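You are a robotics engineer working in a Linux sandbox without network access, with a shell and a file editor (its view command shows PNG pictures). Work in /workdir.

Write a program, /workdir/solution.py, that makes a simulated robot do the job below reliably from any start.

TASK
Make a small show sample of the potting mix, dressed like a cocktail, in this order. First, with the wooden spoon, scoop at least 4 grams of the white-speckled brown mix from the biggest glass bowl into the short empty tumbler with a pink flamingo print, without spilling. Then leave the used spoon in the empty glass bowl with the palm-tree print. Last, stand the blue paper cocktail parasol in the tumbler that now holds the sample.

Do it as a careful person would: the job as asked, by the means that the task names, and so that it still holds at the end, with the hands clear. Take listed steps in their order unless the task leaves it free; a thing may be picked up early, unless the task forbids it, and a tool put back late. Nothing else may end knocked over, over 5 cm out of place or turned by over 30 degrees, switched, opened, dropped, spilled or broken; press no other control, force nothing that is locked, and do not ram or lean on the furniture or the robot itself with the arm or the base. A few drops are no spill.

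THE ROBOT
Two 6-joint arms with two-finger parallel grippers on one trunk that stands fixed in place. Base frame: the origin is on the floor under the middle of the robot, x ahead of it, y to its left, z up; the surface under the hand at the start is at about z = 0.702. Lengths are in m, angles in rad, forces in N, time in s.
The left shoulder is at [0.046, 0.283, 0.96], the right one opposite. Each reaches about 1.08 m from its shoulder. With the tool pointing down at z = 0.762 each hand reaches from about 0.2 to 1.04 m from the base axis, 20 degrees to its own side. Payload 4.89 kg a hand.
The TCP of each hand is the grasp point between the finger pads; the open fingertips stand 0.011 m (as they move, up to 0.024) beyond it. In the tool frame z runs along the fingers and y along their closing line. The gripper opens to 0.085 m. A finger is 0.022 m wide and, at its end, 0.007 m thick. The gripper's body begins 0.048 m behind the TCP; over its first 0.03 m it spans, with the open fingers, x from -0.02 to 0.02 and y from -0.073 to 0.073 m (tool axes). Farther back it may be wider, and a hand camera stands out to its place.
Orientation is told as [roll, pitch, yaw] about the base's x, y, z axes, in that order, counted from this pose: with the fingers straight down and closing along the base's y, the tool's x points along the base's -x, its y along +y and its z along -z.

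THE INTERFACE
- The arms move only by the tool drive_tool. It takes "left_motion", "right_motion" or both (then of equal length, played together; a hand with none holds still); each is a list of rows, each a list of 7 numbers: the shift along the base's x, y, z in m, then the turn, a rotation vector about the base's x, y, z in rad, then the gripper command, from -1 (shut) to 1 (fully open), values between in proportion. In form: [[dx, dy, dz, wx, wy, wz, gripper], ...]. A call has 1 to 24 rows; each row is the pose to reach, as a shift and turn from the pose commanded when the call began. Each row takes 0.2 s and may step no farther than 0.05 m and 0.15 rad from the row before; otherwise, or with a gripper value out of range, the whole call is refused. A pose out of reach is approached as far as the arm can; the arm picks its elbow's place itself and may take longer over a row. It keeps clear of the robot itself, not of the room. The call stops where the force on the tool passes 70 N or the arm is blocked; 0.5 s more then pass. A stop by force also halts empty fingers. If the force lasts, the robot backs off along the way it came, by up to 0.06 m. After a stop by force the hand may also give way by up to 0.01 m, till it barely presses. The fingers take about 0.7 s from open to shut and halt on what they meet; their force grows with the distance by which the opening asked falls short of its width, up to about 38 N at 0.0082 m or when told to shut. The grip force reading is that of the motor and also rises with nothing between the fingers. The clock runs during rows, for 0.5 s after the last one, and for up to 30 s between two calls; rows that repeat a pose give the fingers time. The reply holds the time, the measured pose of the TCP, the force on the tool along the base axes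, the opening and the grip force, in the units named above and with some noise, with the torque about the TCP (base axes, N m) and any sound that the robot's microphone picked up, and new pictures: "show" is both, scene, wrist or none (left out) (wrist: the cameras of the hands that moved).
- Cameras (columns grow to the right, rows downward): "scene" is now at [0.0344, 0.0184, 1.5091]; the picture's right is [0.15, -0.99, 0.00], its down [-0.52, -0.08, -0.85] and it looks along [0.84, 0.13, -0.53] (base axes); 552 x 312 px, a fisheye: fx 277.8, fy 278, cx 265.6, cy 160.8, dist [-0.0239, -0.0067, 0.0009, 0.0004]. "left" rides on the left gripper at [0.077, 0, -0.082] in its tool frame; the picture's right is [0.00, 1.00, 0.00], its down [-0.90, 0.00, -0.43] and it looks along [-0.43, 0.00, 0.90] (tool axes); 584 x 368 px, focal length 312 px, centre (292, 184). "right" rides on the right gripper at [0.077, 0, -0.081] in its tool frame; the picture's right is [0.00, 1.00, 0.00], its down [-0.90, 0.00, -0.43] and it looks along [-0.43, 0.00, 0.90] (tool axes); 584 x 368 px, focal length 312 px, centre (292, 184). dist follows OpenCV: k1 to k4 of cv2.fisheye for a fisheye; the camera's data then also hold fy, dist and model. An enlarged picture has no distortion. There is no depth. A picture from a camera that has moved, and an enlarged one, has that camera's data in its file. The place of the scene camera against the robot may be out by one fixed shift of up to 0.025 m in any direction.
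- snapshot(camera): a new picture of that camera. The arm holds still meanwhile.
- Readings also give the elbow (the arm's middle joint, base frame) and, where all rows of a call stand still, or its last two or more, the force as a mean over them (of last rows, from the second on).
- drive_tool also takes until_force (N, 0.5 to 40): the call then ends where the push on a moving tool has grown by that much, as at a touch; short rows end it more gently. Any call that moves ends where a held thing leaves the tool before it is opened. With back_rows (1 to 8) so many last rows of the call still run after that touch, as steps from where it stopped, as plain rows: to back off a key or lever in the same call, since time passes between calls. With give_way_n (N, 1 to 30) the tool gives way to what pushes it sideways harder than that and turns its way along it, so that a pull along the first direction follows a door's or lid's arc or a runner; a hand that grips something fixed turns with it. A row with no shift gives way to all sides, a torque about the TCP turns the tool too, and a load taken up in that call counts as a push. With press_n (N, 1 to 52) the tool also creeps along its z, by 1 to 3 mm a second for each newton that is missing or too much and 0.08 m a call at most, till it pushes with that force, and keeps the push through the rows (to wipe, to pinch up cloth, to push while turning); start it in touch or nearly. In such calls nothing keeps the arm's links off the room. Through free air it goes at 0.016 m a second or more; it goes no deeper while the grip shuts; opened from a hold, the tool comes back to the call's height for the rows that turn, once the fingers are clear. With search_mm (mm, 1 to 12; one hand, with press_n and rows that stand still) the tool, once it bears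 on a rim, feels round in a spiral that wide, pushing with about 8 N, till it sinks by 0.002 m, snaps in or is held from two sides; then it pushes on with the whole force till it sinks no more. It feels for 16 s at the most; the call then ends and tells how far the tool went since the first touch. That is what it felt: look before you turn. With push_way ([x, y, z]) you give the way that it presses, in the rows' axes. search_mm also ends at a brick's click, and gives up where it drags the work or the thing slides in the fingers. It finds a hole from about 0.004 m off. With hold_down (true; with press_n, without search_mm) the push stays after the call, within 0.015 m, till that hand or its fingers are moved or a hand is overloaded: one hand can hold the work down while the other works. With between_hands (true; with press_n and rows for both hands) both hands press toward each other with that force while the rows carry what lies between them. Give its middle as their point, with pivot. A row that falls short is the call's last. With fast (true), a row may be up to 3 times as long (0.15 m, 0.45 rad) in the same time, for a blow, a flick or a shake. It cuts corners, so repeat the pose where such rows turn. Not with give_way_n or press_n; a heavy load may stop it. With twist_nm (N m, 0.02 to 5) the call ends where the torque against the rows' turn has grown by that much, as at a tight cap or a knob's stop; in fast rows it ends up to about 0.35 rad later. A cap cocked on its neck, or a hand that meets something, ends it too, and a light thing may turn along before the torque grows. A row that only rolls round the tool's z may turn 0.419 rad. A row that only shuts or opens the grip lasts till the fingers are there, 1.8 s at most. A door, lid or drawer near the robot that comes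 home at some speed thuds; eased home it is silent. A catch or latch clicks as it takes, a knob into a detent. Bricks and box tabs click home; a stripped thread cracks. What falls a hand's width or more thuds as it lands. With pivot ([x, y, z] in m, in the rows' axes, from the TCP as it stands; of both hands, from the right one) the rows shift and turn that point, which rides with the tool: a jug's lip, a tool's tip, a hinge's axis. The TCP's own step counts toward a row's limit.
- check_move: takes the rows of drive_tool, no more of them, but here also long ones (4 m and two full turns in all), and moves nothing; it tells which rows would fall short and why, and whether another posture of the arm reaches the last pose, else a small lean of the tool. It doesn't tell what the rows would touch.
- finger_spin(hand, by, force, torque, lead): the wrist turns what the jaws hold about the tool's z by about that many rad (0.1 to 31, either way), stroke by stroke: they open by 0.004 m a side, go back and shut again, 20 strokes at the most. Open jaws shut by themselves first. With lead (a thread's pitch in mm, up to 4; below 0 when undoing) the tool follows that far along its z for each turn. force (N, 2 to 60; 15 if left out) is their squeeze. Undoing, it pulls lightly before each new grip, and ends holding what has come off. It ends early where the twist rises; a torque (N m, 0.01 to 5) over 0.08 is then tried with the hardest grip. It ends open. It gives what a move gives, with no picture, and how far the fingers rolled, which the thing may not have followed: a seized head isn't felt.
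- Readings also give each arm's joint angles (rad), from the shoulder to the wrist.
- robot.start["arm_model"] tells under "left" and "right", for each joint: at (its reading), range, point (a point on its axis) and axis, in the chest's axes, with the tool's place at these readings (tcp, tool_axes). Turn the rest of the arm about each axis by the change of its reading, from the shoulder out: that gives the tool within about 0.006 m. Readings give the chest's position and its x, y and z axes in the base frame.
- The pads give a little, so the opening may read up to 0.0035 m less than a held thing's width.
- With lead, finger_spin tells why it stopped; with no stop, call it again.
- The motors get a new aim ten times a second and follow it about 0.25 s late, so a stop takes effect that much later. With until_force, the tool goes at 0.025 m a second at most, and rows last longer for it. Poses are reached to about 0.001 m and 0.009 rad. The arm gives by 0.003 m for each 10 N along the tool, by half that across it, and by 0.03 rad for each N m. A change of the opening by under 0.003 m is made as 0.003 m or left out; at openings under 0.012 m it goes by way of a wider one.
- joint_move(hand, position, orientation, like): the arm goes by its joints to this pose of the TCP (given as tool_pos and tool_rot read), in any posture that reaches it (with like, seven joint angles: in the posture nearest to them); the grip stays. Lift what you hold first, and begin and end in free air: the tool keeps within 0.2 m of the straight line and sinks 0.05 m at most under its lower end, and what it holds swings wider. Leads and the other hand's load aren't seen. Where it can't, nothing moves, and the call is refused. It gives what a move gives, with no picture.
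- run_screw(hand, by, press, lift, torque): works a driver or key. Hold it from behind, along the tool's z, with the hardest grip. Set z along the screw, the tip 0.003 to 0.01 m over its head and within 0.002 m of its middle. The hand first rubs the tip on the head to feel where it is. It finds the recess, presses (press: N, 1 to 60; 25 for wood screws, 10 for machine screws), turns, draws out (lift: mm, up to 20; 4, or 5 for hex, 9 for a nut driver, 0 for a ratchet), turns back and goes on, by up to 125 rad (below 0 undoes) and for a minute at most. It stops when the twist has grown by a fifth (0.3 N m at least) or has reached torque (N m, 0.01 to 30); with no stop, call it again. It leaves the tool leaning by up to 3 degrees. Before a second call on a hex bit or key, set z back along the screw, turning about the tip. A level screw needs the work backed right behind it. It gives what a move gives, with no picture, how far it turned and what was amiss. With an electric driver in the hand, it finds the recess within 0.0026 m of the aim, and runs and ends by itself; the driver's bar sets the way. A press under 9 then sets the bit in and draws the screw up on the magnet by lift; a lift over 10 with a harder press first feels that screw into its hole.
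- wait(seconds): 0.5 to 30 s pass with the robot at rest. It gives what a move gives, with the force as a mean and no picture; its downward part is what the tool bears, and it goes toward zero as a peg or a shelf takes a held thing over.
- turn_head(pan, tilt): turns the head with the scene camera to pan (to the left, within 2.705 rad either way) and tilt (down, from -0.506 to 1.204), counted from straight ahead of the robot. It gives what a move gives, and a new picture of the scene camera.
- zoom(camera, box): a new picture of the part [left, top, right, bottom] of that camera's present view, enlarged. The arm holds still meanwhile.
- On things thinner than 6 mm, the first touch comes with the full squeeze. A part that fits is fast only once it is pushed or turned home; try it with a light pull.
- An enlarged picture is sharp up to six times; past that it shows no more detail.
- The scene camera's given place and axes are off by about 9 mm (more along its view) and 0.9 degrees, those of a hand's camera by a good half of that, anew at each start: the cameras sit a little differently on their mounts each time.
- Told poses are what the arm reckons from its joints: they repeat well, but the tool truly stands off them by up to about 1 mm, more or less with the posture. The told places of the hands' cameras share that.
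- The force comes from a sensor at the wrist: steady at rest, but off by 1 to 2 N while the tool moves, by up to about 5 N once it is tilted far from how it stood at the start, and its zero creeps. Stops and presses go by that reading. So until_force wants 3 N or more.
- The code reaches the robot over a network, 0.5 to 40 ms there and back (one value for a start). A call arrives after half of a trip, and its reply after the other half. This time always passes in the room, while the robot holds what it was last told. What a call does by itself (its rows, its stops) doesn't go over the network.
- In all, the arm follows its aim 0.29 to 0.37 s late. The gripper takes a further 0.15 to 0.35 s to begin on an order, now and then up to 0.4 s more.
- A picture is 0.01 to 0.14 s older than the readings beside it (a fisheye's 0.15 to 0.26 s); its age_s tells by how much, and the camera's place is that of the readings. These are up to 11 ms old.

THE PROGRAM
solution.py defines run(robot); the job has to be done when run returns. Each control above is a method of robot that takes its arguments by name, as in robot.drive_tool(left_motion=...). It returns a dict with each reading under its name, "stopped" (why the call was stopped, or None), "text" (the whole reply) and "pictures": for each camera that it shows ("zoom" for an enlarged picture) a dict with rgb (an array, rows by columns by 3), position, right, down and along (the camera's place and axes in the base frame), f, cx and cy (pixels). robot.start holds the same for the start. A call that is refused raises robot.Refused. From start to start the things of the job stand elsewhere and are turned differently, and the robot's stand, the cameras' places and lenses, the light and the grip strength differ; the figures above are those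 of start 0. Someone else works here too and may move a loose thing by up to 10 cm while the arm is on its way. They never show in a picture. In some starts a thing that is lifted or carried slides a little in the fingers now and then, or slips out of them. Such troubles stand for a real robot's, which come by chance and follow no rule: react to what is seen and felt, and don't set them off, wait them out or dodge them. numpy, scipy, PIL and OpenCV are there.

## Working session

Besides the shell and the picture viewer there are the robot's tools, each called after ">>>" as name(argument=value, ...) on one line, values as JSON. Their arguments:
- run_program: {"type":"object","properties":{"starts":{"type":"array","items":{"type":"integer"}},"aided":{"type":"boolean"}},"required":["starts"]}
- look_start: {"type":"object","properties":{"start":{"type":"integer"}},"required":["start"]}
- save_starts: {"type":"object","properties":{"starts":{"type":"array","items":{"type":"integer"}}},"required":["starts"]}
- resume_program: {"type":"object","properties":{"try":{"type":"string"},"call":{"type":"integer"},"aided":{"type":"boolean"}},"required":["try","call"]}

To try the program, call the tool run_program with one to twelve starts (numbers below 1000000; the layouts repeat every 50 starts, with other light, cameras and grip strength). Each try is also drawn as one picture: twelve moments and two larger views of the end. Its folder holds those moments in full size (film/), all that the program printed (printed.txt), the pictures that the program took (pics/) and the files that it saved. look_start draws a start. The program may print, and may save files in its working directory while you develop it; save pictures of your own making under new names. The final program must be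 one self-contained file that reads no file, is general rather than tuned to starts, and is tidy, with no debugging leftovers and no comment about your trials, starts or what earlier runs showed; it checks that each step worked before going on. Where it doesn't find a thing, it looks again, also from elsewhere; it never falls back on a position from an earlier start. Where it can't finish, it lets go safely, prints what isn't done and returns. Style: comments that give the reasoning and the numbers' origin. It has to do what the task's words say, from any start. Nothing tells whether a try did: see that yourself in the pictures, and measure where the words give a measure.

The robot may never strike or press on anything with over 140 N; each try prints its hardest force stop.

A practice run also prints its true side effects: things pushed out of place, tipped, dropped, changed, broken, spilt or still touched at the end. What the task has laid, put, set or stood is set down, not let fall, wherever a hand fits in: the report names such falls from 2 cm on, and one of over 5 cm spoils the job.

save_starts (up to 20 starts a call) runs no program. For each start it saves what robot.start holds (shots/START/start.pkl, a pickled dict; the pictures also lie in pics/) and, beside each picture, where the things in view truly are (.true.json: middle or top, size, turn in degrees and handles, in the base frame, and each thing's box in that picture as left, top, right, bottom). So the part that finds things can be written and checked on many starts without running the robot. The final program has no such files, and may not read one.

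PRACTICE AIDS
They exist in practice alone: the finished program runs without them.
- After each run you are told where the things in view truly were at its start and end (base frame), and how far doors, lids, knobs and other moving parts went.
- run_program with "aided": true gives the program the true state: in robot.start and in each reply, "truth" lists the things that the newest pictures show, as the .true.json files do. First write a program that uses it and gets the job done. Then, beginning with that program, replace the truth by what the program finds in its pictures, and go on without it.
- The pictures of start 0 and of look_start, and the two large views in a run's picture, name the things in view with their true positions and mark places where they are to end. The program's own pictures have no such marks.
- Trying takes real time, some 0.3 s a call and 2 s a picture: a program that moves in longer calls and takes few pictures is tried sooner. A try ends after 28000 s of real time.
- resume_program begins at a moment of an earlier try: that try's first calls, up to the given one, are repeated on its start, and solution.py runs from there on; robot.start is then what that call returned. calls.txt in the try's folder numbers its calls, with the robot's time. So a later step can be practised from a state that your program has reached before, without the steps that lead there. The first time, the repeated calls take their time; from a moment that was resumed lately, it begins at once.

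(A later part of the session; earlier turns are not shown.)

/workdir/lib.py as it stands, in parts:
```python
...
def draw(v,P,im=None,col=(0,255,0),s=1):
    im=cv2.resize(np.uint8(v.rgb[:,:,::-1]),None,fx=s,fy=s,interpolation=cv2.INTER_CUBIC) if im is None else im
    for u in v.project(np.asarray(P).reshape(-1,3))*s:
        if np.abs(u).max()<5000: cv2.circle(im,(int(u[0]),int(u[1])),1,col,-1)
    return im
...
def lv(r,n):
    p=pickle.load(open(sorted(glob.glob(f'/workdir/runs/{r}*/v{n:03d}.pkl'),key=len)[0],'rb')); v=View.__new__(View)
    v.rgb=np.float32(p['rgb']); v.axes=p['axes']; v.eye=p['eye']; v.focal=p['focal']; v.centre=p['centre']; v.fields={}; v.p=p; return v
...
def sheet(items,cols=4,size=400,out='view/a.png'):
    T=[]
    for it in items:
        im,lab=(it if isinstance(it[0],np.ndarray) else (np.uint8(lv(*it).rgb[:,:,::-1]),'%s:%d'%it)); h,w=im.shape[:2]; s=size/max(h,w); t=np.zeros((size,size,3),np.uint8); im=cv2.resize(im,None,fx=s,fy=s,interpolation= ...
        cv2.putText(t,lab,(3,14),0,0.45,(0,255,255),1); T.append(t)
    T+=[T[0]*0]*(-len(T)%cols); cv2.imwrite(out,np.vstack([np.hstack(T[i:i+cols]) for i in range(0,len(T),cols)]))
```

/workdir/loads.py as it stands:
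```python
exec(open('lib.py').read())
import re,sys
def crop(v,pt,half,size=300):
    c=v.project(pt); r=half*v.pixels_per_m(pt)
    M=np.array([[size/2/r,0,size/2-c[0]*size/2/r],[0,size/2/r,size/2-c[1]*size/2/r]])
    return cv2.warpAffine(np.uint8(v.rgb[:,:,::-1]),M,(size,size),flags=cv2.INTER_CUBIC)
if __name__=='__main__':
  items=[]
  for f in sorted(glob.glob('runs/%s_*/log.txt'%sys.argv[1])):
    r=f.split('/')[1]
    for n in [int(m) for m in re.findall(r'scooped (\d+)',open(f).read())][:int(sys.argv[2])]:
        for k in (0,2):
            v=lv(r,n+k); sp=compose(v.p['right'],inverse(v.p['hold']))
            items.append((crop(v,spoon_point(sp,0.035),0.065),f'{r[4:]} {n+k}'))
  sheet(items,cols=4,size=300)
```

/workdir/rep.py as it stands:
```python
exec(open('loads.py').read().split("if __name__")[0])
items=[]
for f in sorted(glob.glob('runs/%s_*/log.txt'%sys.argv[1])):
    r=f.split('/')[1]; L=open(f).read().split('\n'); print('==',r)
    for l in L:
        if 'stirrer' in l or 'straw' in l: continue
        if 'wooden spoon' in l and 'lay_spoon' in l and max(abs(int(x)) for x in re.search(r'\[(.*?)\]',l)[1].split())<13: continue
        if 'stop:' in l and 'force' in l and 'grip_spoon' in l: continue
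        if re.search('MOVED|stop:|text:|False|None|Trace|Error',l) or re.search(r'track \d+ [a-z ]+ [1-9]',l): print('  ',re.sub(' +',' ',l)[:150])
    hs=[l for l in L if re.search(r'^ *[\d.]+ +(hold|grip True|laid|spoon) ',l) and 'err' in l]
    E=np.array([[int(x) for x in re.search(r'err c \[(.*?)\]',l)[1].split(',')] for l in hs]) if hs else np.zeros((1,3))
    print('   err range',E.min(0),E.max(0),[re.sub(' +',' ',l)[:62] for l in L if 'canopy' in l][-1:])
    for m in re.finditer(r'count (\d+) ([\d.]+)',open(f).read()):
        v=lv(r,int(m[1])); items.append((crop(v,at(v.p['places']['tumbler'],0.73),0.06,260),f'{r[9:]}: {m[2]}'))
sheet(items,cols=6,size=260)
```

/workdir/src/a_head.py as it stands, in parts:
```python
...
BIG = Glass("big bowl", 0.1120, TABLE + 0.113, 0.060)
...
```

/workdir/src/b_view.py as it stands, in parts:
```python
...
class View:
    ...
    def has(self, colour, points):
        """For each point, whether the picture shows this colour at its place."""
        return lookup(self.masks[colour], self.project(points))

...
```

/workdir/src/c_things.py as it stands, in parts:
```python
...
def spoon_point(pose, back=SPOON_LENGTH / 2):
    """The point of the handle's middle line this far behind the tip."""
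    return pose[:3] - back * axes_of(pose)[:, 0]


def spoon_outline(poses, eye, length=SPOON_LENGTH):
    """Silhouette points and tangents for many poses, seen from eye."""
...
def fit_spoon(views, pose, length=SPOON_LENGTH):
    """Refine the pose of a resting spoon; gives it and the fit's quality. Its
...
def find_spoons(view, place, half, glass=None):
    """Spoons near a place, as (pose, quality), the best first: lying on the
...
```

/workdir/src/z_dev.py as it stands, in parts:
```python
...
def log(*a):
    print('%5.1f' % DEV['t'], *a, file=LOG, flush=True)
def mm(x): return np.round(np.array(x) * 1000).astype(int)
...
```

>>> run_program(starts=[13,2,7,8,10,11,14,54,56,62], aided=true)

```text
start 13: the program ran to its end; ended at 233 s after 177 calls; force stops 0; side effects: none; picture: runs/044_start13/film.png
truly, at the start (base frame, m): wooden spoon middle [0.495, -0.165, 0.71], turned 88.0 degrees; big palm-print bowl middle [0.85, -0.106, 0.758], turned -90.0 degrees; flamingo tumbler middle [0.287, -0.025, 0.745], turned -120.0 degrees; medium palm-print bowl middle [0.625, -0.175, 0.742], turned -85.0 degrees; paper cocktail parasol middle [0.871, 0.119, 0.83], turned -85.0 degrees; small flamingo bowl middle [0.66, 0.195, 0.738], turned -35.0 degrees; plain glass tumbler middle [0.565, 0.325, 0.745], turned -20.0 degrees; palm-print tumbler middle [0.69, 0.335, 0.745], turned 0.0 degrees; flamingo stirrer middle [0.888, 0.129, 0.808], turned -89.0 degrees; flour scoop middle [0.515, 0.13, 0.723], turned -86.0 degrees; spotted paper straw middle [0.892, 0.115, 0.825], turned -88.0 degrees; small palm-print bowl middle [0.675, 0.025, 0.738], turned -70.0 degrees; potted tradescantia middle [0.859, 0.259, 0.863], turned -90.0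 degrees; tall flamingo glass middle [0.879, 0.12, 0.782], turned -90.0 degrees; small nursery pot middle [0.545, -0.42, 0.744], turned -90.0 degrees; potted climbing plant middle [0.74, -0.37, 0.815], turned -90.0 degrees
truly, at the end (base frame, m): wooden spoon middle [0.55, -0.197, 0.789], turned 15.0 degrees; big palm-print bowl middle [0.85, -0.106, 0.758], turned -90.0 degrees; flamingo tumbler middle [0.287, -0.025, 0.745], turned -120.0 degrees; medium palm-print bowl middle [0.625, -0.175, 0.742], turned -85.0 degrees; paper cocktail parasol middle [0.264, -0.038, 0.76], turned -86.0 degrees; small nursery pot middle [0.545, -0.42, 0.744], turned -90.0 degrees; plain glass tumbler middle [0.565, 0.325, 0.745], turned -20.0 degrees
truly, parts that move: left table drawer slides from 0 (shut) to 300 (open) mm: 0 at the start, 0 to 0 on the way, 0 at the end; right table drawer slides from 0 (shut) to 300 (open) mm: 0 at the start, 0 to 0 on the way, 0 at the end; pull-out reading board slides from 0 (shut) to 150 (open) mm: 150 at the start, 150 to 150 on the way, 150 at the end
solution.py:458: UserWarning: Gimbal lock detected. Setting third angle to zero since it is not possible to uniquely determine all angles.
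  best = guesses[np.argmax(score(guesses, 0.003))]
count 12.0
Done.

start 2: the program ran to its end; ended at 238 s after 182 calls; force stops 0; side effects: none; picture: runs/044_start2/film.png
truly, at the start (base frame, m): wooden spoon middle [0.595, -0.165, 0.71], turned 88.0 degrees; big palm-print bowl middle [0.95, -0.106, 0.758], turned -90.0 degrees; flamingo tumbler middle [0.448, 0.01, 0.745], turned -57.0 degrees; medium palm-print bowl middle [0.725, -0.175, 0.742], turned -85.0 degrees; paper cocktail parasol middle [0.971, 0.119, 0.83], turned -85.0 degrees; plain glass tumbler middle [0.665, 0.325, 0.745], turned -20.0 degrees; small flamingo bowl middle [0.76, 0.195, 0.738], turned -35.0 degrees; palm-print tumbler middle [0.79, 0.335, 0.745], turned 0.0 degrees; flour scoop middle [0.615, 0.13, 0.723], turned -86.0 degrees; small nursery pot middle [0.645, -0.42, 0.744], turned -90.0 degrees; potted climbing plant middle [0.84, -0.37, 0.815], turned -90.0 degrees; small palm-print bowl middle [0.775, 0.025, 0.738], turned -70.0 degrees; potted tradescantia middle [0.959, 0.258, 0.863], turned -90.0 degrees
truly, at the end (base frame, m): wooden spoon middle [0.649, -0.195, 0.789], turned 14.0 degrees; big palm-print bowl middle [0.95, -0.106, 0.758], turned -90.0 degrees; flamingo tumbler middle [0.448, 0.01, 0.745], turned -57.0 degrees; medium palm-print bowl middle [0.725, -0.175, 0.742], turned -85.0 degrees; paper cocktail parasol middle [0.428, -0.004, 0.76], turned -85.0 degrees
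truly, parts that move: left table drawer slides from 0 (shut) to 300 (open) mm: 0 at the start, 0 to 0 on the way, 0 at the end; right table drawer slides from 0 (shut) to 300 (open) mm: 0 at the start, 0 to 0 on the way, 0 at the end; pull-out reading board slides from 0 (shut) to 150 (open) mm: 150 at the start, 150 to 150 on the way, 150 at the end
solution.py:458: UserWarning: Gimbal lock detected. Setting third angle to zero since it is not possible to uniquely determine all angles.
  best = guesses[np.argmax(score(guesses, 0.003))]
count 15.7
Done.

start 7: the program ran to its end; ended at 239 s after 182 calls; force stops 0; side effects: none; picture: runs/044_start7/film.png
truly, at the start (base frame, m): wooden spoon middle [0.569, -0.176, 0.71], turned -88.0 degrees; big palm-print bowl middle [0.95, -0.105, 0.758], turned -90.0 degrees; flamingo tumbler middle [0.384, -0.041, 0.745], turned -170.0 degrees; medium palm-print bowl middle [0.725, -0.175, 0.742], turned -85.0 degrees; paper cocktail parasol middle [0.971, 0.12, 0.83], turned -85.0 degrees; small nursery pot middle [0.645, -0.42, 0.744], turned -90.0 degrees; potted climbing plant middle [0.84, -0.37, 0.815], turned -90.0 degrees; flour scoop middle [0.615, 0.13, 0.723], turned -86.0 degrees; kitchen scale middle [0.685, -0.625, 0.711], turned -90.0 degrees; plain glass tumbler middle [0.665, 0.325, 0.745], turned -20.0 degrees; kitchen scale tare button middle [0.599, -0.68, 0.721], slid to -0.0 (shut 0.0, open 0.002); small flamingo bowl middle [0.76, 0.195, 0.738], turned -35.0 degrees; small palm-print bowl middle [0.775, 0.025, 0.738], turned -70.0 degrees; palm-print tumbler middle [0.79, 0.335, 0.745], turned 0.0 degrees
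truly, at the end (base frame, m): wooden spoon middle [0.65, -0.194, 0.789], turned 14.0 degrees; big palm-print bowl middle [0.95, -0.105, 0.758], turned -90.0 degrees; flamingo tumbler middle [0.384, -0.041, 0.745], turned -170.0 degrees; medium palm-print bowl middle [0.725, -0.175, 0.742], turned -85.0 degrees; paper cocktail parasol middle [0.363, -0.053, 0.76], turned -84.0 degrees
truly, parts that move: kitchen scale tare button slides from 0 (shut) to 2 (open) mm: -0 at the start, -0 to -0 on the way, -0 at the end; left table drawer slides from 0 (shut) to 300 (open) mm: 0 at the start, 0 to 0 on the way, 0 at the end; pull-out reading board slides from 0 (shut) to 150 (open) mm: 150 at the start, 150 to 150 on the way, 150 at the end
solution.py:458: UserWarning: Gimbal lock detected. Setting third angle to zero since it is not possible to uniquely determine all angles.
  best = guesses[np.argmax(score(guesses, 0.003))]
count 14.1
Done.

start 8: the program ran to its end; ended at 239 s after 177 calls; force stops 0; side effects: none; picture: runs/044_start8/film.png
truly, at the start (base frame, m): wooden spoon middle [0.505, -0.204, 0.71], turned -83.0 degrees; big palm-print bowl middle [0.9, -0.106, 0.758], turned -90.0 degrees; flamingo tumbler middle [0.387, -0.084, 0.745], turned 21.0 degrees; medium palm-print bowl middle [0.675, -0.175, 0.742], turned -85.0 degrees; paper cocktail parasol middle [0.921, 0.119, 0.83], turned -85.0 degrees; flour scoop middle [0.565, 0.13, 0.723], turned -86.0 degrees; small nursery pot middle [0.595, -0.42, 0.744], turned -90.0 degrees; small palm-print bowl middle [0.725, 0.025, 0.738], turned -70.0 degrees; small flamingo bowl middle [0.71, 0.195, 0.738], turned -35.0 degrees; potted climbing plant middle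 [0.79, -0.37, 0.815], turned -90.0 degrees; plain glass tumbler middle [0.615, 0.325, 0.745], turned -20.0 degrees; palm-print tumbler middle [0.74, 0.335, 0.745], turned 0.0 degrees; tall flamingo glass middle [0.929, 0.12, 0.782], turned -90.0 degrees; potted tradescantia middle [0.909, 0.258, 0.863], turned -90.0 degrees
truly, at the end (base frame, m): wooden spoon middle [0.599, -0.195, 0.789], turned 15.0 degrees; big palm-print bowl middle [0.9, -0.106, 0.758], turned -90.0 degrees; flamingo tumbler middle [0.387, -0.084, 0.745], turned 21.0 degrees; medium palm-print bowl middle [0.675, -0.175, 0.742], turned -85.0 degrees; paper cocktail parasol middle [0.366, -0.098, 0.76], turned -85.0 degrees; small nursery pot middle [0.595, -0.42, 0.744], turned -90.0 degrees
truly, parts that move: left table drawer slides from 0 (shut) to 300 (open) mm: 0 at the start, 0 to 0 on the way, 0 at the end; right table drawer slides from 0 (shut) to 300 (open) mm: 0 at the start, 0 to 0 on the way, 0 at the end; pull-out reading board slides from 0 (shut) to 150 (open) mm: 150 at the start, 150 to 150 on the way, 150 at the end
solution.py:458: UserWarning: Gimbal lock detected. Setting third angle to zero since it is not possible to uniquely determine all angles.
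  best = guesses[np.argmax(score(guesses, 0.003))]
count 14.6
Done.

start 10: the program ran to its end; ended at 235 s after 177 calls; force stops 0; side effects: none; picture: runs/044_start10/film.png
truly, at the start (base frame, m): wooden spoon middle [0.495, -0.115, 0.71], turned 88.0 degrees; big palm-print bowl middle [0.85, -0.056, 0.758], turned -90.0 degrees; flamingo tumbler middle [0.402, 0.018, 0.745], turned -31.0 degrees; medium palm-print bowl middle [0.625, -0.125, 0.742], turned -85.0 degrees; paper cocktail parasol middle [0.871, 0.169, 0.83], turned -85.0 degrees; potted climbing plant middle [0.74, -0.32, 0.815], turned -90.0 degrees; flour scoop middle [0.515, 0.18, 0.723], turned -86.0 degrees; small flamingo bowl middle [0.66, 0.245, 0.738], turned -35.0 degrees; plain glass tumbler middle [0.565, 0.375, 0.745], turned -20.0 degrees; small nursery pot middle [0.545, -0.37, 0.744], turned -90.0 degrees; small palm-print bowl middle [0.675, 0.075, 0.738], turned -70.0 degrees; palm-print tumbler middle [0.69, 0.385, 0.745], turned 0.0 degrees; flamingo tumbler middle [0.929, -0.21, 0.745], turned -90.0 degrees
truly, at the end (base frame, m): wooden spoon middle [0.553, -0.153, 0.789], turned 20.0 degrees; big palm-print bowl middle [0.85, -0.056, 0.758], turned -90.0 degrees; flamingo tumbler middle [0.402, 0.018, 0.745], turned -31.0 degrees; medium palm-print bowl middle [0.625, -0.125, 0.742], turned -85.0 degrees; paper cocktail parasol middle [0.379, 0.005, 0.76], turned -85.0 degrees; small nursery pot middle [0.545, -0.37, 0.744], turned -90.0 degrees; plain glass tumbler middle [0.565, 0.375, 0.745], turned -20.0 degrees; kitchen scale tare button middle [0.499, -0.63, 0.721], slid to -0.0 (shut 0.0, open 0.002)
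truly, parts that move: left table drawer slides from 0 (shut) to 300 (open) mm: 0 at the start, 0 to 0 on the way, 0 at the end; right table drawer slides from 0 (shut) to 300 (open) mm: 0 at the start, 0 to 0 on the way, 0 at the end; pull-out reading board slides from 0 (shut) to 150 (open) mm: 150 at the start, 150 to 150 on the way, 150 at the end; kitchen scale tare button slides from 0 (shut) to 2 (open) mm: -0 at the start, -0 to -0 on the way, -0 at the end
solution.py:458: UserWarning: Gimbal lock detected. Setting third angle to zero since it is not possible to uniquely determine all angles.
  best = guesses[np.argmax(score(guesses, 0.003))]
count 13.2
Done.

start 11: the program ran to its end; ended at 174 s after 182 calls; force stops 0; side effects: none; picture: runs/044_start11/film.png
truly, at the start (base frame, m): wooden spoon middle [0.495, -0.115, 0.71], turned 88.0 degrees; big palm-print bowl middle [0.85, -0.056, 0.758], turned -90.0 degrees; flamingo tumbler middle [0.284, 0.03, 0.745], turned -90.0 degrees; medium palm-print bowl middle [0.625, -0.125, 0.742], turned -85.0 degrees; paper cocktail parasol middle [0.871, 0.169, 0.83], turned -85.0 degrees; potted climbing plant middle [0.74, -0.32, 0.815], turned -90.0 degrees; small nursery pot middle [0.545, -0.37, 0.744], turned -90.0 degrees; flour scoop middle [0.515, 0.18, 0.723], turned -86.0 degrees; small flamingo bowl middle [0.66, 0.245, 0.738], turned -35.0 degrees; plain glass tumbler middle [0.565, 0.375, 0.745], turned -20.0 degrees; small palm-print bowl middle [0.675, 0.075, 0.738], turned -70.0 degrees; palm-print tumbler middle [0.69, 0.385, 0.745], turned 0.0 degrees; kitchen scale middle [0.585, -0.575, 0.711], turned -90.0 degrees
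truly, at the end (base frame, m): wooden spoon middle [0.773, -0.084, 0.812], turned 19.0 degrees; big palm-print bowl middle [0.85, -0.056, 0.758], turned -90.0 degrees; flamingo tumbler middle [0.284, 0.03, 0.745], turned -90.0 degrees; medium palm-print bowl middle [0.625, -0.125, 0.742], turned -85.0 degrees; paper cocktail parasol middle [0.871, 0.169, 0.83], turned -85.0 degrees; small nursery pot middle [0.545, -0.37, 0.744], turned -90.0 degrees; plain glass tumbler middle [0.565, 0.375, 0.745], turned -20.0 degrees; kitchen scale tare button middle [0.499, -0.63, 0.721], slid to -0.0 (shut 0.0, open 0.002)
truly, parts that move: left table drawer slides from 0 (shut) to 300 (open) mm: 0 at the start, 0 to 0 on the way, 0 at the end; right table drawer slides from 0 (shut) to 300 (open) mm: 0 at the start, 0 to 0 on the way, 0 at the end; kitchen scale tare button slides from 0 (shut) to 2 (open) mm: -0 at the start, -0 to -0 on the way, -0 at the end
Stopped: no hold on the spoon. Not done: scoop the sample into the tumbler; leave the spoon in the empty bowl; stand the parasol in the tumbler

start 14: the program ran to its end; ended at 98 s after 89 calls; force stops 0; side effects: none; picture: runs/044_start14/film.png
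truly, at the start (base frame, m): wooden spoon middle [0.545, -0.165, 0.71], turned 88.0 degrees; big palm-print bowl middle [0.9, -0.105, 0.758], turned -90.0 degrees; flamingo tumbler middle [0.406, -0.078, 0.745], turned -76.0 degrees; medium palm-print bowl middle [0.675, -0.175, 0.742], turned -85.0 degrees; paper cocktail parasol middle [0.921, 0.12, 0.83], turned -85.0 degrees; small nursery pot middle [0.595, -0.42, 0.744], turned -90.0 degrees; potted climbing plant middle [0.79, -0.37, 0.815], turned -90.0 degrees; flour scoop middle [0.565, 0.13, 0.723], turned -86.0 degrees; small flamingo bowl middle [0.71, 0.195, 0.738], turned -35.0 degrees; plain glass tumbler middle [0.615, 0.325, 0.745], turned -20.0 degrees; small palm-print bowl middle [0.725, 0.025, 0.738], turned -70.0 degrees; kitchen scale middle [0.635, -0.625, 0.711], turned -90.0 degrees; kitchen scale tare button middle [0.549, -0.68, 0.721], slid to -0.0 (shut 0.0, open 0.002); palm-print tumbler middle [0.74, 0.335, 0.745], turned 0.0 degrees
truly, at the end (base frame, m): wooden spoon middle [0.548, -0.159, 0.71], turned 87.0 degrees; big palm-print bowl middle [0.9, -0.105, 0.758], turned -90.0 degrees; flamingo tumbler middle [0.406, -0.078, 0.745], turned -76.0 degrees; medium palm-print bowl middle [0.637, -0.209, 0.742], turned -86.0 degrees; paper cocktail parasol middle [0.921, 0.12, 0.83], turned -85.0 degrees; small nursery pot middle [0.595, -0.42, 0.744], turned -90.0 degrees
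truly, parts that move: kitchen scale tare button slides from 0 (shut) to 2 (open) mm: -0 at the start, -0 to -0 on the way, -0 at the end; left table drawer slides from 0 (shut) to 300 (open) mm: 0 at the start, 0 to 0 on the way, 0 at the end
Stopped: the tumbler is out of sight. Not done: scoop the sample into the tumbler; leave the spoon in the empty bowl; stand the parasol in the tumbler

start 54: the program ran to its end; ended at 327 s after 230 calls; force stops 0; side effects: none; picture: runs/044_start54/film.png
truly, at the start (base frame, m): wooden spoon middle [0.595, -0.115, 0.71], turned 88.0 degrees; big palm-print bowl middle [0.95, -0.056, 0.758], turned -90.0 degrees; flamingo tumbler middle [0.426, 0.004, 0.745], turned -168.0 degrees; medium palm-print bowl middle [0.725, -0.125, 0.742], turned -85.0 degrees; paper cocktail parasol middle [0.971, 0.169, 0.83], turned -85.0 degrees; small nursery pot middle [0.645, -0.37, 0.744], turned -90.0 degrees; potted climbing plant middle [0.84, -0.32, 0.815], turned -90.0 degrees; flour scoop middle [0.615, 0.18, 0.723], turned -86.0 degrees; kitchen scale middle [0.685, -0.575, 0.711], turned -90.0 degrees; small flamingo bowl middle [0.76, 0.245, 0.738], turned -35.0 degrees; plain glass tumbler middle [0.665, 0.375, 0.745], turned -20.0 degrees; small palm-print bowl middle [0.775, 0.075, 0.738], turned -70.0 degrees; kitchen scale tare button middle [0.599, -0.63, 0.721], slid to -0.0 (shut 0.0, open 0.002)
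truly, at the end (base frame, m): wooden spoon middle [0.651, -0.15, 0.789], turned 18.0 degrees; big palm-print bowl middle [0.95, -0.056, 0.758], turned -90.0 degrees; flamingo tumbler middle [0.426, 0.004, 0.745], turned -168.0 degrees; medium palm-print bowl middle [0.725, -0.125, 0.742], turned -85.0 degrees; paper cocktail parasol middle [0.405, -0.009, 0.76], turned -84.0 degrees
truly, parts that move: kitchen scale tare button slides from 0 (shut) to 2 (open) mm: -0 at the start, -0 to -0 on the way, -0 at the end; left table drawer slides from 0 (shut) to 300 (open) mm: 0 at the start, 0 to 0 on the way, 0 at the end; right table drawer slides from 0 (shut) to 300 (open) mm: 0 at the start, 0 to 0 on the way, 0 at the end; pull-out reading board slides from 0 (shut) to 150 (open) mm: 150 at the start, 150 to 150 on the way, 150 at the end
solution.py:458: UserWarning: Gimbal lock detected. Setting third angle to zero since it is not possible to uniquely determine all angles.
  best = guesses[np.argmax(score(guesses, 0.003))]
count 7.9
count 16.3
Done.

start 56: the program ran to its end; ended at 332 s after 276 calls; force stops 0; side effects: none; picture: runs/044_start56/film.png
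truly, at the start (base frame, m): wooden spoon middle [0.595, -0.065, 0.71], turned 88.0 degrees; big palm-print bowl middle [0.95, -0.006, 0.758], turned -90.0 degrees; flamingo tumbler middle [0.491, 0.088, 0.745], turned -26.0 degrees; medium palm-print bowl middle [0.725, -0.075, 0.742], turned -85.0 degrees; paper cocktail parasol middle [0.971, 0.219, 0.83], turned -85.0 degrees; small flamingo bowl middle [0.76, 0.295, 0.738], turned -35.0 degrees; flour scoop middle [0.615, 0.23, 0.723], turned -86.0 degrees; plain glass tumbler middle [0.665, 0.425, 0.745], turned -20.0 degrees; small palm-print bowl middle [0.775, 0.125, 0.738], turned -70.0 degrees; palm-print tumbler middle [0.79, 0.435, 0.745], turned 0.0 degrees; potted tradescantia middle [0.959, 0.358, 0.863], turned -90.0 degrees; tall flamingo glass middle [0.979, 0.22, 0.782], turned -90.0 degrees; small nursery pot middle [0.645, -0.32, 0.744], turned -90.0 degrees; potted climbing plant middle [0.84, -0.27, 0.815], turned -90.0 degrees
truly, at the end (base frame, m): wooden spoon middle [0.654, -0.106, 0.789], turned 22.0 degrees; big palm-print bowl middle [0.95, -0.006, 0.758], turned -90.0 degrees; flamingo tumbler middle [0.491, 0.088, 0.745], turned -26.0 degrees; medium palm-print bowl middle [0.725, -0.075, 0.742], turned -85.0 degrees; paper cocktail parasol middle [0.468, 0.075, 0.76], turned -97.0 degrees
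truly, parts that move: left table drawer slides from 0 (shut) to 300 (open) mm: 0 at the start, 0 to 0 on the way, 0 at the end; right table drawer slides from 0 (shut) to 300 (open) mm: 0 at the start, 0 to 0 on the way, 0 at the end
solution.py:458: UserWarning: Gimbal lock detected. Setting third angle to zero since it is not possible to uniquely determine all angles.
  best = guesses[np.argmax(score(guesses, 0.003))]
count 13.9
Done.

start 62: the program ran to its end; ended at 309 s after 241 calls; force stops 0; side effects: none; picture: runs/044_start62/film.png
truly, at the start (base frame, m): wooden spoon middle [0.545, -0.065, 0.71], turned 88.0 degrees; big palm-print bowl middle [0.9, -0.006, 0.758], turned -90.0 degrees; flamingo tumbler middle [0.432, 0.031, 0.745], turned -37.0 degrees; medium palm-print bowl middle [0.675, -0.075, 0.742], turned -85.0 degrees; paper cocktail parasol middle [0.921, 0.219, 0.83], turned -85.0 degrees; flour scoop middle [0.565, 0.23, 0.723], turned -86.0 degrees; small nursery pot middle [0.595, -0.32, 0.744], turned -90.0 degrees; small flamingo bowl middle [0.71, 0.295, 0.738], turned -35.0 degrees; potted climbing plant middle [0.79, -0.27, 0.815], turned -90.0 degrees; plain glass tumbler middle [0.615, 0.425, 0.745], turned -20.0 degrees; small palm-print bowl middle [0.725, 0.125, 0.738], turned -70.0 degrees; palm-print tumbler middle [0.74, 0.435, 0.745], turned 0.0 degrees
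truly, at the end (base frame, m): wooden spoon middle [0.542, -0.144, 0.788], turned 21.0 degrees; big palm-print bowl middle [0.9, -0.006, 0.758], turned -90.0 degrees; flamingo tumbler middle [0.428, 0.031, 0.745], turned -38.0 degrees; medium palm-print bowl middle [0.613, -0.115, 0.742], turned -86.0 degrees; paper cocktail parasol middle [0.407, 0.018, 0.76], turned -83.0 degrees; plain glass tumbler middle [0.615, 0.425, 0.745], turned -20.0 degrees; small nursery pot middle [0.595, -0.32, 0.744], turned -90.0 degrees; kitchen scale tare button middle [0.549, -0.58, 0.721], slid to -0.0 (shut 0.0, open 0.002)
truly, parts that move: kitchen scale tare button slides from 0 (shut) to 2 (open) mm: -0 at the start, -0 to -0 on the way, -0 at the end; left table drawer slides from 0 (shut) to 300 (open) mm: 0 at the start, 0 to 0 on the way, 0 at the end; right table drawer slides from 0 (shut) to 300 (open) mm: 0 at the start, 0 to 0 on the way, 0 at the end; pull-out reading board slides from 0 (shut) to 150 (open) mm: 150 at the start, 150 to 150 on the way, 150 at the end
solution.py:458: UserWarning: Gimbal lock detected. Setting third angle to zero since it is not possible to uniquely determine all angles.
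  best = guesses[np.argmax(score(guesses, 0.003))]
count 12.3
Done.
```

```bash
cd /workdir && python3 rep.py 044 | cut -c1-170 | awk '/check:/{next}1' | head -90; echo; cut -c1-160 runs/044_start11/log.txt | head -50; echo; cut -c1-160 runs/044_start14/log.txt
```

```text
== 044_start10
   err range [-6 -1 -5] [5 1 5] ['229.3 canopy 52 2 [374 3 789] 170.6 9 miss 0.3 [ 2 -3 62]']
== 044_start11
    83.2 still 22 False
    85.6 grip False [-145 6] 36.0 [0 0] -0.0 0.0288
    96.8 still 28 False
    99.2 grip False [-145 6] 36.0 [0 0] -0.0 0.0283
   110.4 still 34 False
   112.7 grip False [-145 6] 36.0 [0 0] -0.0 0.0281
   123.8 still 40 False
   126.0 grip False [-145 6] 36.0 [0 0] -0.0 0.0281
   137.1 still 46 False
   139.4 grip False [-145 6] 36.0 [0 0] -0.0 0.0281
   150.6 still 52 False
   153.0 grip False [-145 6] 36.0 [0 0] -0.0 0.0283
   164.2 still 58 False
   166.5 grip False [-145 6] 36.0 [0 0] -0.0 0.0283
   err range [-4 -1 -2] [1 0 3] []
== 044_start13
   err range [-2 -1 -5] [4 1 2] ['226.7 canopy 52 2 [258 -40 791] 170.9 10 miss 0.2 [-2 3 64]']
== 044_start14
    43.9 * MOVED medium palm-print bowl [-38 -34 0] tilt 0 fill_tumbler>take_spoon_to_work>carry_spoon>grip_spoon>close_in
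    43.9 track 11 empty bowl 9 q 0.55 [30 27]
    43.9 still 11 False
    45.1 grip False [-250 18] 0.0 [0 0] -0.0 0.0276
    63.1 track 14 empty bowl 42 q 0.61 [-1 -1]
    63.1 still 14 False
    63.1 grip False [-260 18] 0.0 [0 0] -0.0 0.0284
    90.2 stop: stopped in row 7 (right hand): the held fill_tumbler>take_spoon_to_work>carry_spoon
   err range [ 1 -2 -2] [1 0 0] []
== 044_start2
    68.8 stop: stopped in row 2 (right hand): the force fill_tumbler>take_spoon_to_work>carry_spoon>lay_spoon
   err range [-4 -2 -5] [3 0 3] ['232.6 canopy 52 2 [420 -9 788] 13.3 14 miss 0.2 [0 2 3]']
== 044_start54
   146.8 stop: stopped in row 2 (right hand): the force fill_tumbler>lay_spoon
   238.4 stop: stopped in row 2 (right hand): the force fill_tumbler>lay_spoon
   err range [-5 -1 -5] [5 1 3] ['321.3 canopy 67 2 [396 -11 789] 168.8 14 miss 0.3 [-4 -2 62]']
== 044_start56
   217.2 stop: stopped in row 10 (left hand): the held stand_parasol>set_parasol>close_in
   248.3 * MOVED flour scoop [-3 -1 0] tilt 0 stand_parasol>take_parasol
   269.5 * MOVED paper cocktail parasol [ 1 6 -9] tilt 70 stand_parasol>lay_parasol
   290.2 stop: stopped in row 5 (left hand): the held t stand_parasol>take_parasol
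   err range [-5 -1 -5] [3 2 4] ['327.3 canopy 74 2 [464 73 791] 166.7 10 miss 0.2 [ 3 1 63]']
== 044_start62
    45.6 * MOVED medium palm-print bowl [-50 -33 0] tilt 0 fill_tumbler>take_spoon_to_work>carry_spoon>grip_spoon>close_in
    45.6 track 11 empty bowl 10 q 0.55 [41 27]
    45.6 still 11 False
    46.8 * MOVED medium palm-print bowl [-12 -7 0] tilt 0 fill_tumbler>take_spoon_to_work>carry_spoon>grip_spoon>close_in
    46.8 grip False [-250 18] 0.0 [0 0] -0.0 0.0281
    64.5 track 14 empty bowl 63 q 0.48 [ 1 -1]
    64.5 still 14 False
    64.5 grip False [-260 18] 0.0 [0 0] -0.0 0.0284
    85.2 track 19 empty bowl None q 0.22 [ 1 -1]
    88.5 track 20 empty bowl None q 0.13 [ 1 -1]
    92.0 * MOVED flamingo tumbler [-4 0 0] tilt 0 fill_tumbler>take_spoon_to_work>carry_spoon>draw_spoon_out
   102.1 stop: stopped in row 2 (right hand): the force fill_tumbler>take_spoon_to_work>carry_spoon
   192.4 track 40 tumbler 4 q 0.69 [-1 -1]
   err range [-6 -1 -6] [3 2 3] ['303.9 canopy 66 2 [401 15 789] 9.7 12 miss 0.2 [ 0 -3 3]']
== 044_start7
    45.6 track 11 empty bowl None q 0.09 [-1 0]
    46.9 track 12 empty bowl None q 0.16 [-1 0]
    50.3 track 13 empty bowl None q 0.16 [-1 0]
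   148.8 stop: stopped in row 2 (right hand): the force fill_tumbler>lay_spoon
   225.5 stop: stopped in row 2 (left hand): the force stand_parasol>set_parasol
   err range [-3 -1 -5] [2 0 2] ['232.9 canopy 52 2 [357 -56 789] 10.6 14 miss 0.2 [1 2 3]']
== 044_start8
    44.9 track 11 empty bowl None q 0.19 [0 0]
    46.2 track 12 empty bowl None q 0.18 [0 0]
    49.6 track 13 empty bowl None q 0.23 [0 0]
   148.9 stop: stopped in row 2 (right hand): the force fill_tumbler>lay_spoon
   err range [-11  -1 -14] [2 0 1] ['233.2 canopy 52 2 [ 361 -100 789] 170.9 12 miss 0.2 [-1 -1 62]']

  8.0 mount left [-1 -1  4] 0.1
 15.0 mount right [-1  0 -5] -0.1
 29.5 head True [ 5 14  0] ('tumbler', [284, 30], array([0, 0])) ('empty bowl', [624, -125], array([-1,  0])) ('big bowl', [850, -55], array([0, 1]))
 37.2 spoon 8 [499  36 708] [88.2  0. ] q 0.57 err c [-2, -1, 0] h [-2, 0, 0]
 45.9   track 10 empty bowl 0.0 q 0.63 [-1  0]
 45.9   still 10 True
 47.1   track 11 empty bowl 0.0 q 0.57 [-1  0]
 47.1   still 11 True
 48.3   track 12 empty bowl 0.0 q 0.59 [-1  0]
 48.3   still 12 True
 50.6    stop: stopped in row 2 (right hand): the force fill_tumbler>take_spoon_to_work>carry_spoon>grip_spoon
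 51.7   track 13 empty bowl 0.0 q 0.63 [-1  0]
 51.7   still 13 True
 53.9 grip True [-250   18] 0.0 [-250   18] 0.0 0.0124 err c [-2, -1, -2] h [-1, 0, -2]
 56.4   hold 14 [-248   18] -0.1 q 0.35 err c [0, -1, -2] h [0, -1, -1]
 63.9   hold 15 [-251   18] 0.8 q 0.33 err c [-4, 0, -1] h [-2, 0, -1]
 63.9   track 15 big bowl 0.0 q 0.31 [0 1]
 65.6   track 16 big bowl 0.0 q 0.31 [0 1]
 72.0 laid big bowl 19.9 err c [0, 0, -2] h [1, 1, -2]
 76.2 spoon 17 [901 -36 760] [20.6 19.2] q 0.46 err c [1, -1, 3] h [1, 0, 4]
 78.6   track 19 empty bowl 0.0 q 0.58 [-1  0]
 78.6   track 19 big bowl 0.0 q 0.44 [0 1]
 78.6   still 19 True
 79.9   track 20 empty bowl 0.0 q 0.58 [-1  0]
 79.9   track 20 big bowl 0.0 q 0.34 [0 1]
 79.9   still 20 True
 81.2   track 21 empty bowl 0.0 q 0.57 [-1  0]
 81.2   track 21 big bowl 0.0 q 0.32 [0 1]
 81.2   still 21 True
 83.2   track 22 empty bowl 0.0 q 0.57 [-1  0]
 83.2   track 22 big bowl 0.0 q 0.32 [0 1]
 83.2   still 22 False
 85.6 grip False [-145    6] 36.0 [0 0] -0.0 0.0288
 89.8 spoon 23 [904 -35 756] [20.5 20.2] q 0.48 err c [-4, -1, 3] h [-3, 0, 3]
 92.2   track 25 empty bowl 0.0 q 0.59 [-1  0]
 92.2   track 25 big bowl 0.0 q 0.43 [0 1]
 92.2   still 25 True
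 93.5   track 26 empty bowl 0.0 q 0.58 [-1  0]
 93.5   track 26 big bowl 0.0 q 0.35 [0 1]
 93.5   still 26 True
 94.8   track 27 empty bowl 0.0 q 0.58 [-1  0]
 94.8   track 27 big bowl 0.0 q 0.35 [0 1]
 94.8   still 27 True
 96.8   track 28 empty bowl 0.0 q 0.57 [-1  0]
 96.8   track 28 big bowl 0.0 q 0.29 [0 1]
 96.8   still 28 False
 99.2 grip False [-145    6] 36.0 [0 0] -0.0 0.0283
103.4 spoon 29 [904 -35 755] [20.3 20.4] q 0.48 err c [-3, -1, 3] h [-4, 0, 3]
105.8   track 31 empty bowl 0.0 q 0.59 [-1  0]
105.8   track 31 big bowl 0.0 q 0.43 [0 1]

  8.0 mount left [3 3 0] 0.3
 15.0 mount right [ 5  2 -1] 0.5
 27.6 head True [-15  12   5] ('tumbler', [405, -78], array([-1,  0])) ('empty bowl', [673, -176], array([-2, -1])) ('big bowl', [898, -106], array([-2, -1]))
 34.5 spoon 8 [548 -16 708] [88.  0.] q 0.51 err c [1, -2, 0] h [2, -1, 0]
 42.8   track 10 tumbler 0.0 q 0.68 [-1  0]
 42.8   track 10 empty bowl 0.0 q 0.60 [-2 -1]
 42.8   still 10 True
 43.9    * MOVED medium palm-print bowl [-38 -34   0] tilt 0 fill_tumbler>take_spoon_to_work>carry_spoon>grip_spoon>close_in
 43.9   track 11 tumbler 0.0 q 0.67 [-1  0]
 43.9   track 11 empty bowl 9 q 0.55 [30 27]
 43.9   still 11 False
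 45.1 grip False [-250   18] 0.0 [0 0] -0.0 0.0276
 54.6 spoon 12 [548 -16 708] [87.9  0. ] q 0.52 err c [1, -2, 0] h [2, -1, 0]
 63.1   track 14 empty bowl 42 q 0.61 [-1 -1]
 63.1   still 14 False
 63.1 grip False [-260   18] 0.0 [0 0] -0.0 0.0284
 72.6 spoon 15 [548 -16 708] [87.9  0. ] q 0.53 err c [1, -2, 0] h [2, -1, 0]
 72.6    check: 0.017 rad; no clear posture reaches the last pose from here)
 72.6    check: 0.017 rad; no clear posture reaches the last pose from here)
 72.6    check: 0.017 rad; no clear posture reaches the last pose from here)
 80.7   track 17 tumbler 0.0 q 0.62 [-1  0]
 80.7   track 17 empty bowl 0.0 q 0.54 [-1 -1]
 80.7   still 17 True
 81.9   track 18 tumbler 0.0 q 0.63 [-1  0]
 81.9   track 18 empty bowl 0.0 q 0.43 [-1 -1]
 81.9   still 18 True
 83.0   track 19 tumbler 0.0 q 0.65 [-1  0]
 83.0   track 19 empty bowl 0.0 q 0.30 [-1 -1]
 83.0   still 19 True
 85.3    stop: stopped in row 2 (right hand): the force fill_tumbler>take_spoon_to_work>carry_spoon>grip_spoon
 86.3   track 20 tumbler 0.0 q 0.65 [-1  0]
 86.3   track 20 empty bowl 0.0 q 0.26 [-1 -1]
 86.3   still 20 True
 88.5 grip True [-93  20] -20.0 [-93  20] -20.0 0.0108 err c [1, 0, -2] h [1, 1, -1]
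 90.2    stop: stopped in row 7 (right hand): the held  fill_tumbler>take_spoon_to_work>carry_spoon
 90.2    check: 0.017 rad; no clear posture reaches the last pose from here)
 90.2    check: 0.017 rad; no clear posture reaches the last pose from here)
 90.2    check: 0.017 rad; no clear posture reaches the last pose from here)
 97.8 end; real 102 s
```

```bash
cd /workdir && grep -E "hold|grip|laid|spoon " runs/044_start8/log.txt | cut -c1-130; grep -E "hold|grip|laid|spoon |check|stop" runs/044_start62/log.txt | cut -c1-130 | head -20; python3 - <<'E'
exec(open('loads.py').read().split("if __name__")[0])
items=[]
for n in (21,22,28):
    v=lv('044_start11',n); sp=v.p['spoon']
    p1,q1=fit_spoon([v],sp); F=find_spoons(v,sp,0.15,BIG)
    print(n,q1,mm(p1[:3]-sp[:3]),[(mm(p[:3]-sp[:3]),np.degrees(p[3]).round(),round(q,2)) for p,q in F[:3]])
    im=draw(v,spoon_outline(sp[None],v.eye)[0][0]); draw(v,spoon_outline(F[0][0][None],v.eye)[0][0],im,(0,0,255)); items.append((im,str(n)))
items+=[('044_start14',15),('044_start14',20),('044_start62',15),('044_start62',20),('044_start62',21)]
sheet(items,cols=4,size=400)
E
```

```text
 35.5 spoon 8 [ 524 -351  708] [-82.8   0. ] q 0.50 err c [1, -1, 0] h [2, 0, 0]
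 48.5    stop: stopped in row 2 (right hand): the force fill_tumbler>take_spoon_to_work>carry_spoon>grip_spoon
 51.9 grip True [-220   18] 0.0 [-220   18] 0.0 0.0124 err c [1, 0, -1] h [2, 0, -2]
 54.4   hold 14 [-222   18] -0.5 q 0.36 err c [-1, 0, -2] h [-1, 0, -1]
 64.2   hold 15 [-225   18] 2.4 q 0.34 err c [-3, 0, -1] h [-3, 1, -1]
 72.2 laid big bowl 20.2 err c [-2, -1, -2] h [-2, 0, -2]
 76.4 spoon 17 [950 -89 760] [17.2 19.8] q 0.47 err c [0, 0, 1] h [0, 0, 1]
 85.7 grip True [-145    6] 36.0 [-145    6] 36.0 0.0111 err c [0, 0, 1] h [0, 1, 2]
 87.4   hold 23 [-149    6] 36.7 q 0.28 err c [-4, 0, 1] h [-4, 0, 1]
117.0   hold 26 [-142    6] 35.9 q 0.20 err c [-11, 0, -3] h [-11, 0, -3]
118.3   hold 27 [-135    7] 34.4 q 0.25 err c [-4, 0, -3] h [-3, 1, -1]
144.1   hold 28 [-130    7] 29.9 q 0.33 err c [-1, 0, -5] h [-1, 0, -4]
151.0    * MOVED wooden spoon [ 5  1 -7] tilt 25 fill_tumbler>lay_spoon
152.5 laid big bowl 19.8 err c [2, -1, -14] h [3, -3, -8]
166.0 spoon 32 [948 -85 743] [19.3 25.2] q 0.48 err c [-7, 0, 1] h [-6, 0, 2]
175.3 grip True [-220   10] 0.0 [-220   10] 0.0 0.012 err c [-7, -1, 1] h [-6, 1, 2]
183.5   hold 38 [-217   10] 2.5 q 0.38 err c [-3, 0, 1] h [-2, 0, 1]
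191.3    * MOVED wooden spoon [-1  0 -8] tilt 33 leave_spoon>carry_spoon>lay_spoon
192.8 laid empty bowl 31.7 err c [0, 0, -7] h [1, 1, -5]
197.1 spoon 40 [ 719 -162  706] [15.2 32.7] q 0.42 err c [0, -1, 0] h [0, 1, 1]
 35.8 spoon 8 [549  84 708] [88.1  0. ] q 0.55 err c [1, -1, 0] h [1, 0, 0]
 45.6    * MOVED medium palm-print bowl [-50 -33   0] tilt 0 fill_tumbler>take_spoon_to_work>carry_spoon>grip_spoon>close_in
 46.8    * MOVED medium palm-print bowl [-12  -7   0] tilt 0 fill_tumbler>take_spoon_to_work>carry_spoon>grip_spoon>close_in
 46.8 grip False [-250   18] 0.0 [0 0] -0.0 0.0281
 56.3 spoon 12 [549  83 708] [88.3  0. ] q 0.53 err c [1, 0, 0] h [1, 1, 0]
 64.5 grip False [-260   18] 0.0 [0 0] -0.0 0.0284
 74.7 spoon 15 [549  83 708] [88.2  0. ] q 0.55 err c [1, 0, 0] h [1, 1, 0]
 74.7    check: 0.017 rad; no clear posture reaches the last pose from here)
 74.7    check: d 0.0 rad; no clear posture reaches the last pose from here)
 74.7    check: 0.017 rad; no clear posture reaches the last pose from here)
 87.5    stop: stopped in row 2 (right hand): the force fill_tumbler>take_spoon_to_work>carry_spoon>grip_spoon
 90.5 grip True [-93  20] -20.0 [-93  20] -20.0 0.0107 err c [1, 1, -2] h [1, 1, -2]
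 94.5   hold 21 [-96  20] -19.5 q 0.36 err c [-2, 0, -3] h [-1, 1, -3]
102.1    stop: stopped in row 2 (right hand): the force fill_tumbler>take_spoon_to_work>carry_spoon
115.3 spoon 22 [469   1 708] [87.9  0. ] q 0.50 err c [0, -1, 0] h [1, 0, 0]
128.4    stop: stopped in row 2 (right hand): the force fill_tumbler>take_spoon_to_work>carry_spoon>grip_spoon
131.3 grip True [-220   18] 0.0 [-220   18] 0.0 0.0125 err c [0, 0, -2] h [1, 0, -2]
133.7   hold 28 [-223   18] 0.9 q 0.32 err c [-2, 0, -1] h [-2, 1, -1]
140.7   hold 29 [-221   18] 0.1 q 0.32 err c [0, 1, -2] h [0, 1, -1]
148.3 laid big bowl 19.7 err c [1, 0, -1] h [2, 1, 0]
21 0.28034371047729784 [ 6.  -0.6  0. ] [(array([ 66.2, -21.3,  -2.5]), np.float64(158.0), 0.26), (array([  95.7, -124.6,   -2.5]), np.float64(-123.0), 0.25), (array([-56.9,  59.8,  -2.5]), np.float64(-164.0), 0.18)]
22 0.21587297683430925 [ 1.4 -6.4  0. ] [(array([177.7, -48.6,  -2.5]), np.float64(-3.0), 0.4), (array([  38.7, -109.2,   -2.5]), np.float64(-132.0), 0.22), (array([109.3, -91.5,  -2.5]), np.float64(178.0), 0.21)]
28 0.21256505863970016 [ 7.3 -1.9  0. ] [(array([172.9, -49.3,   1.4]), np.float64(-3.0), 0.39), (array([  43.1, -108.7,    1.4]), np.float64(-128.0), 0.23), (array([ -59.1, -146.1,    1.4]), np.float64(-171.0), 0.18)]
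```

View /workdir/view/a.png

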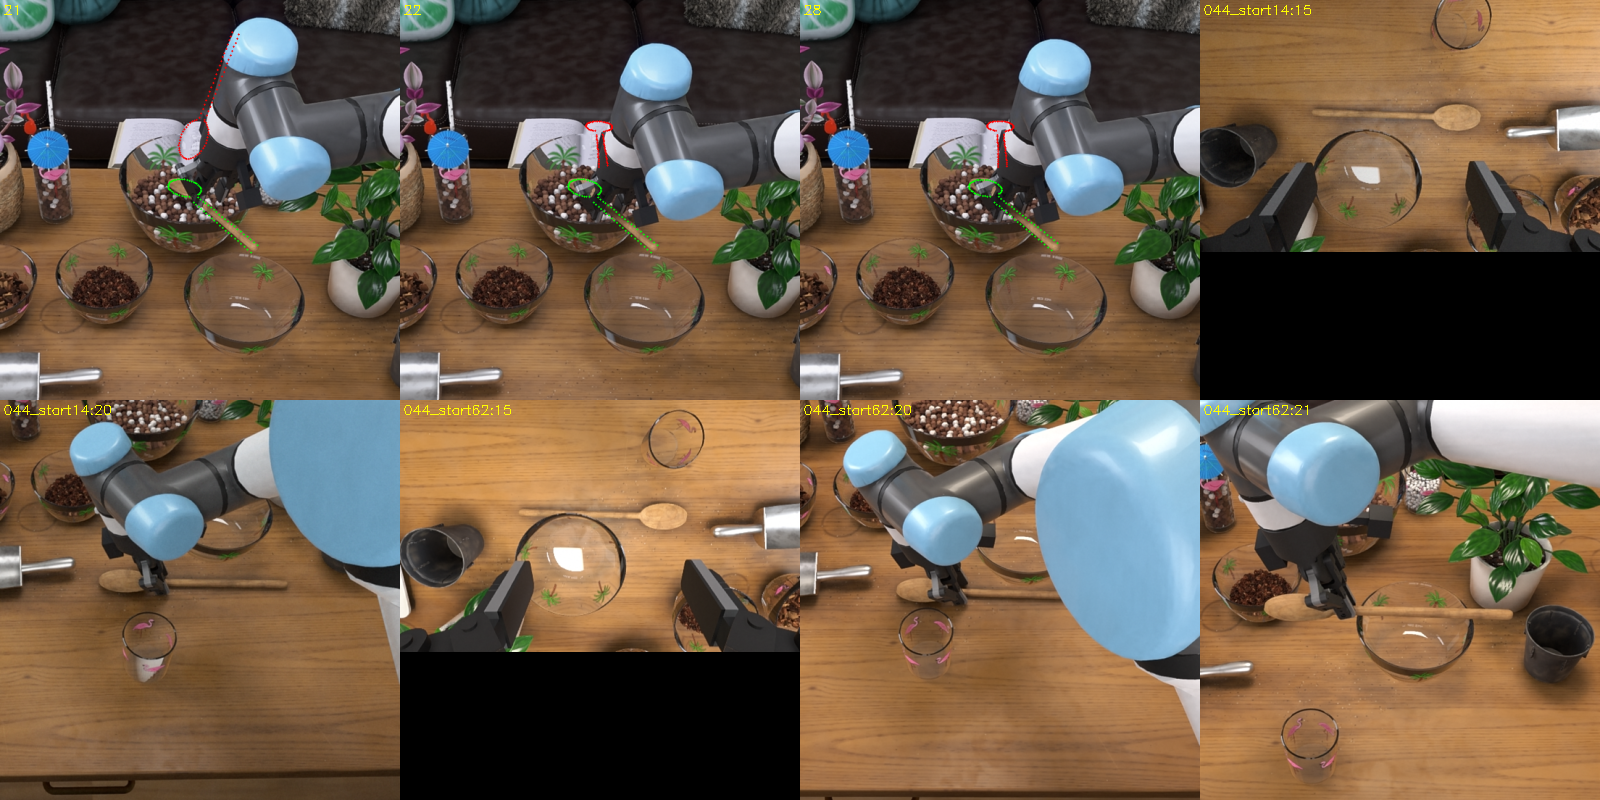

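```bash
cd /workdir && python3 - <<'E'
exec(open('loads.py').read().split("if __name__")[0])
import collections
R=collections.defaultdict(list)
for d in sorted(glob.glob('runs/044_*')+glob.glob('runs/033_*')):
    r=d.split('/')[1]
    for m in re.finditer(r'\d spoon (\d+) ',open(d+'/log.txt').read()):
        n=int(m[1])
        try: v2=lv(r,n+2)
        except Exception: continue
        sp=v2.p['spoon']
        if 'grip_spoon' not in v2.p['stack']: continue
        line=np.array([spoon_point(sp,b) for b in np.arange(0.01,0.29,0.005)])
        for k,v in (('hand',lv(r,n)),('head',v2)):
            R[k,sp[4]>0.1].append(round(float(v.has('wood',line).mean()),2))
for k,x in R.items(): print(k,sorted(x))
E
```

```text
('hand', np.False_) [0.99, 1.0, 1.0, 1.0, 1.0, 1.0, 1.0, 1.0, 1.0, 1.0, 1.0, 1.0, 1.0, 1.0, 1.0, 1.0, 1.0, 1.0, 1.0, 1.0, 1.0, 1.0, 1.0, 1.0, 1.0, 1.0]
('head', np.False_) [1.0, 1.0, 1.0, 1.0, 1.0, 1.0, 1.0, 1.0, 1.0, 1.0, 1.0, 1.0, 1.0, 1.0, 1.0, 1.0, 1.0, 1.0, 1.0, 1.0, 1.0, 1.0, 1.0, 1.0, 1.0, 1.0]
('hand', np.True_) [0.71, 0.84, 0.86, 0.88, 0.97, 0.99, 0.99, 0.99, 1.0, 1.0, 1.0, 1.0, 1.0, 1.0, 1.0, 1.0, 1.0, 1.0, 1.0, 1.0, 1.0, 1.0, 1.0, 1.0, 1.0, 1.0, 1.0, 1.0, 1.0, 1.0, 1.0, 1.0, 1.0, 1.0, 1.0, 1.0, 1.0, 1.0, 1.0, 1.0, 1.0]
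('head', np.True_) [1.0, 1.0, 1.0, 1.0, 1.0, 1.0, 1.0, 1.0, 1.0, 1.0, 1.0, 1.0, 1.0, 1.0, 1.0, 1.0, 1.0, 1.0, 1.0, 1.0, 1.0, 1.0, 1.0, 1.0, 1.0, 1.0, 1.0, 1.0, 1.0, 1.0, 1.0, 1.0, 1.0, 1.0, 1.0, 1.0, 1.0, 1.0, 1.0, 1.0, 1.0]
```

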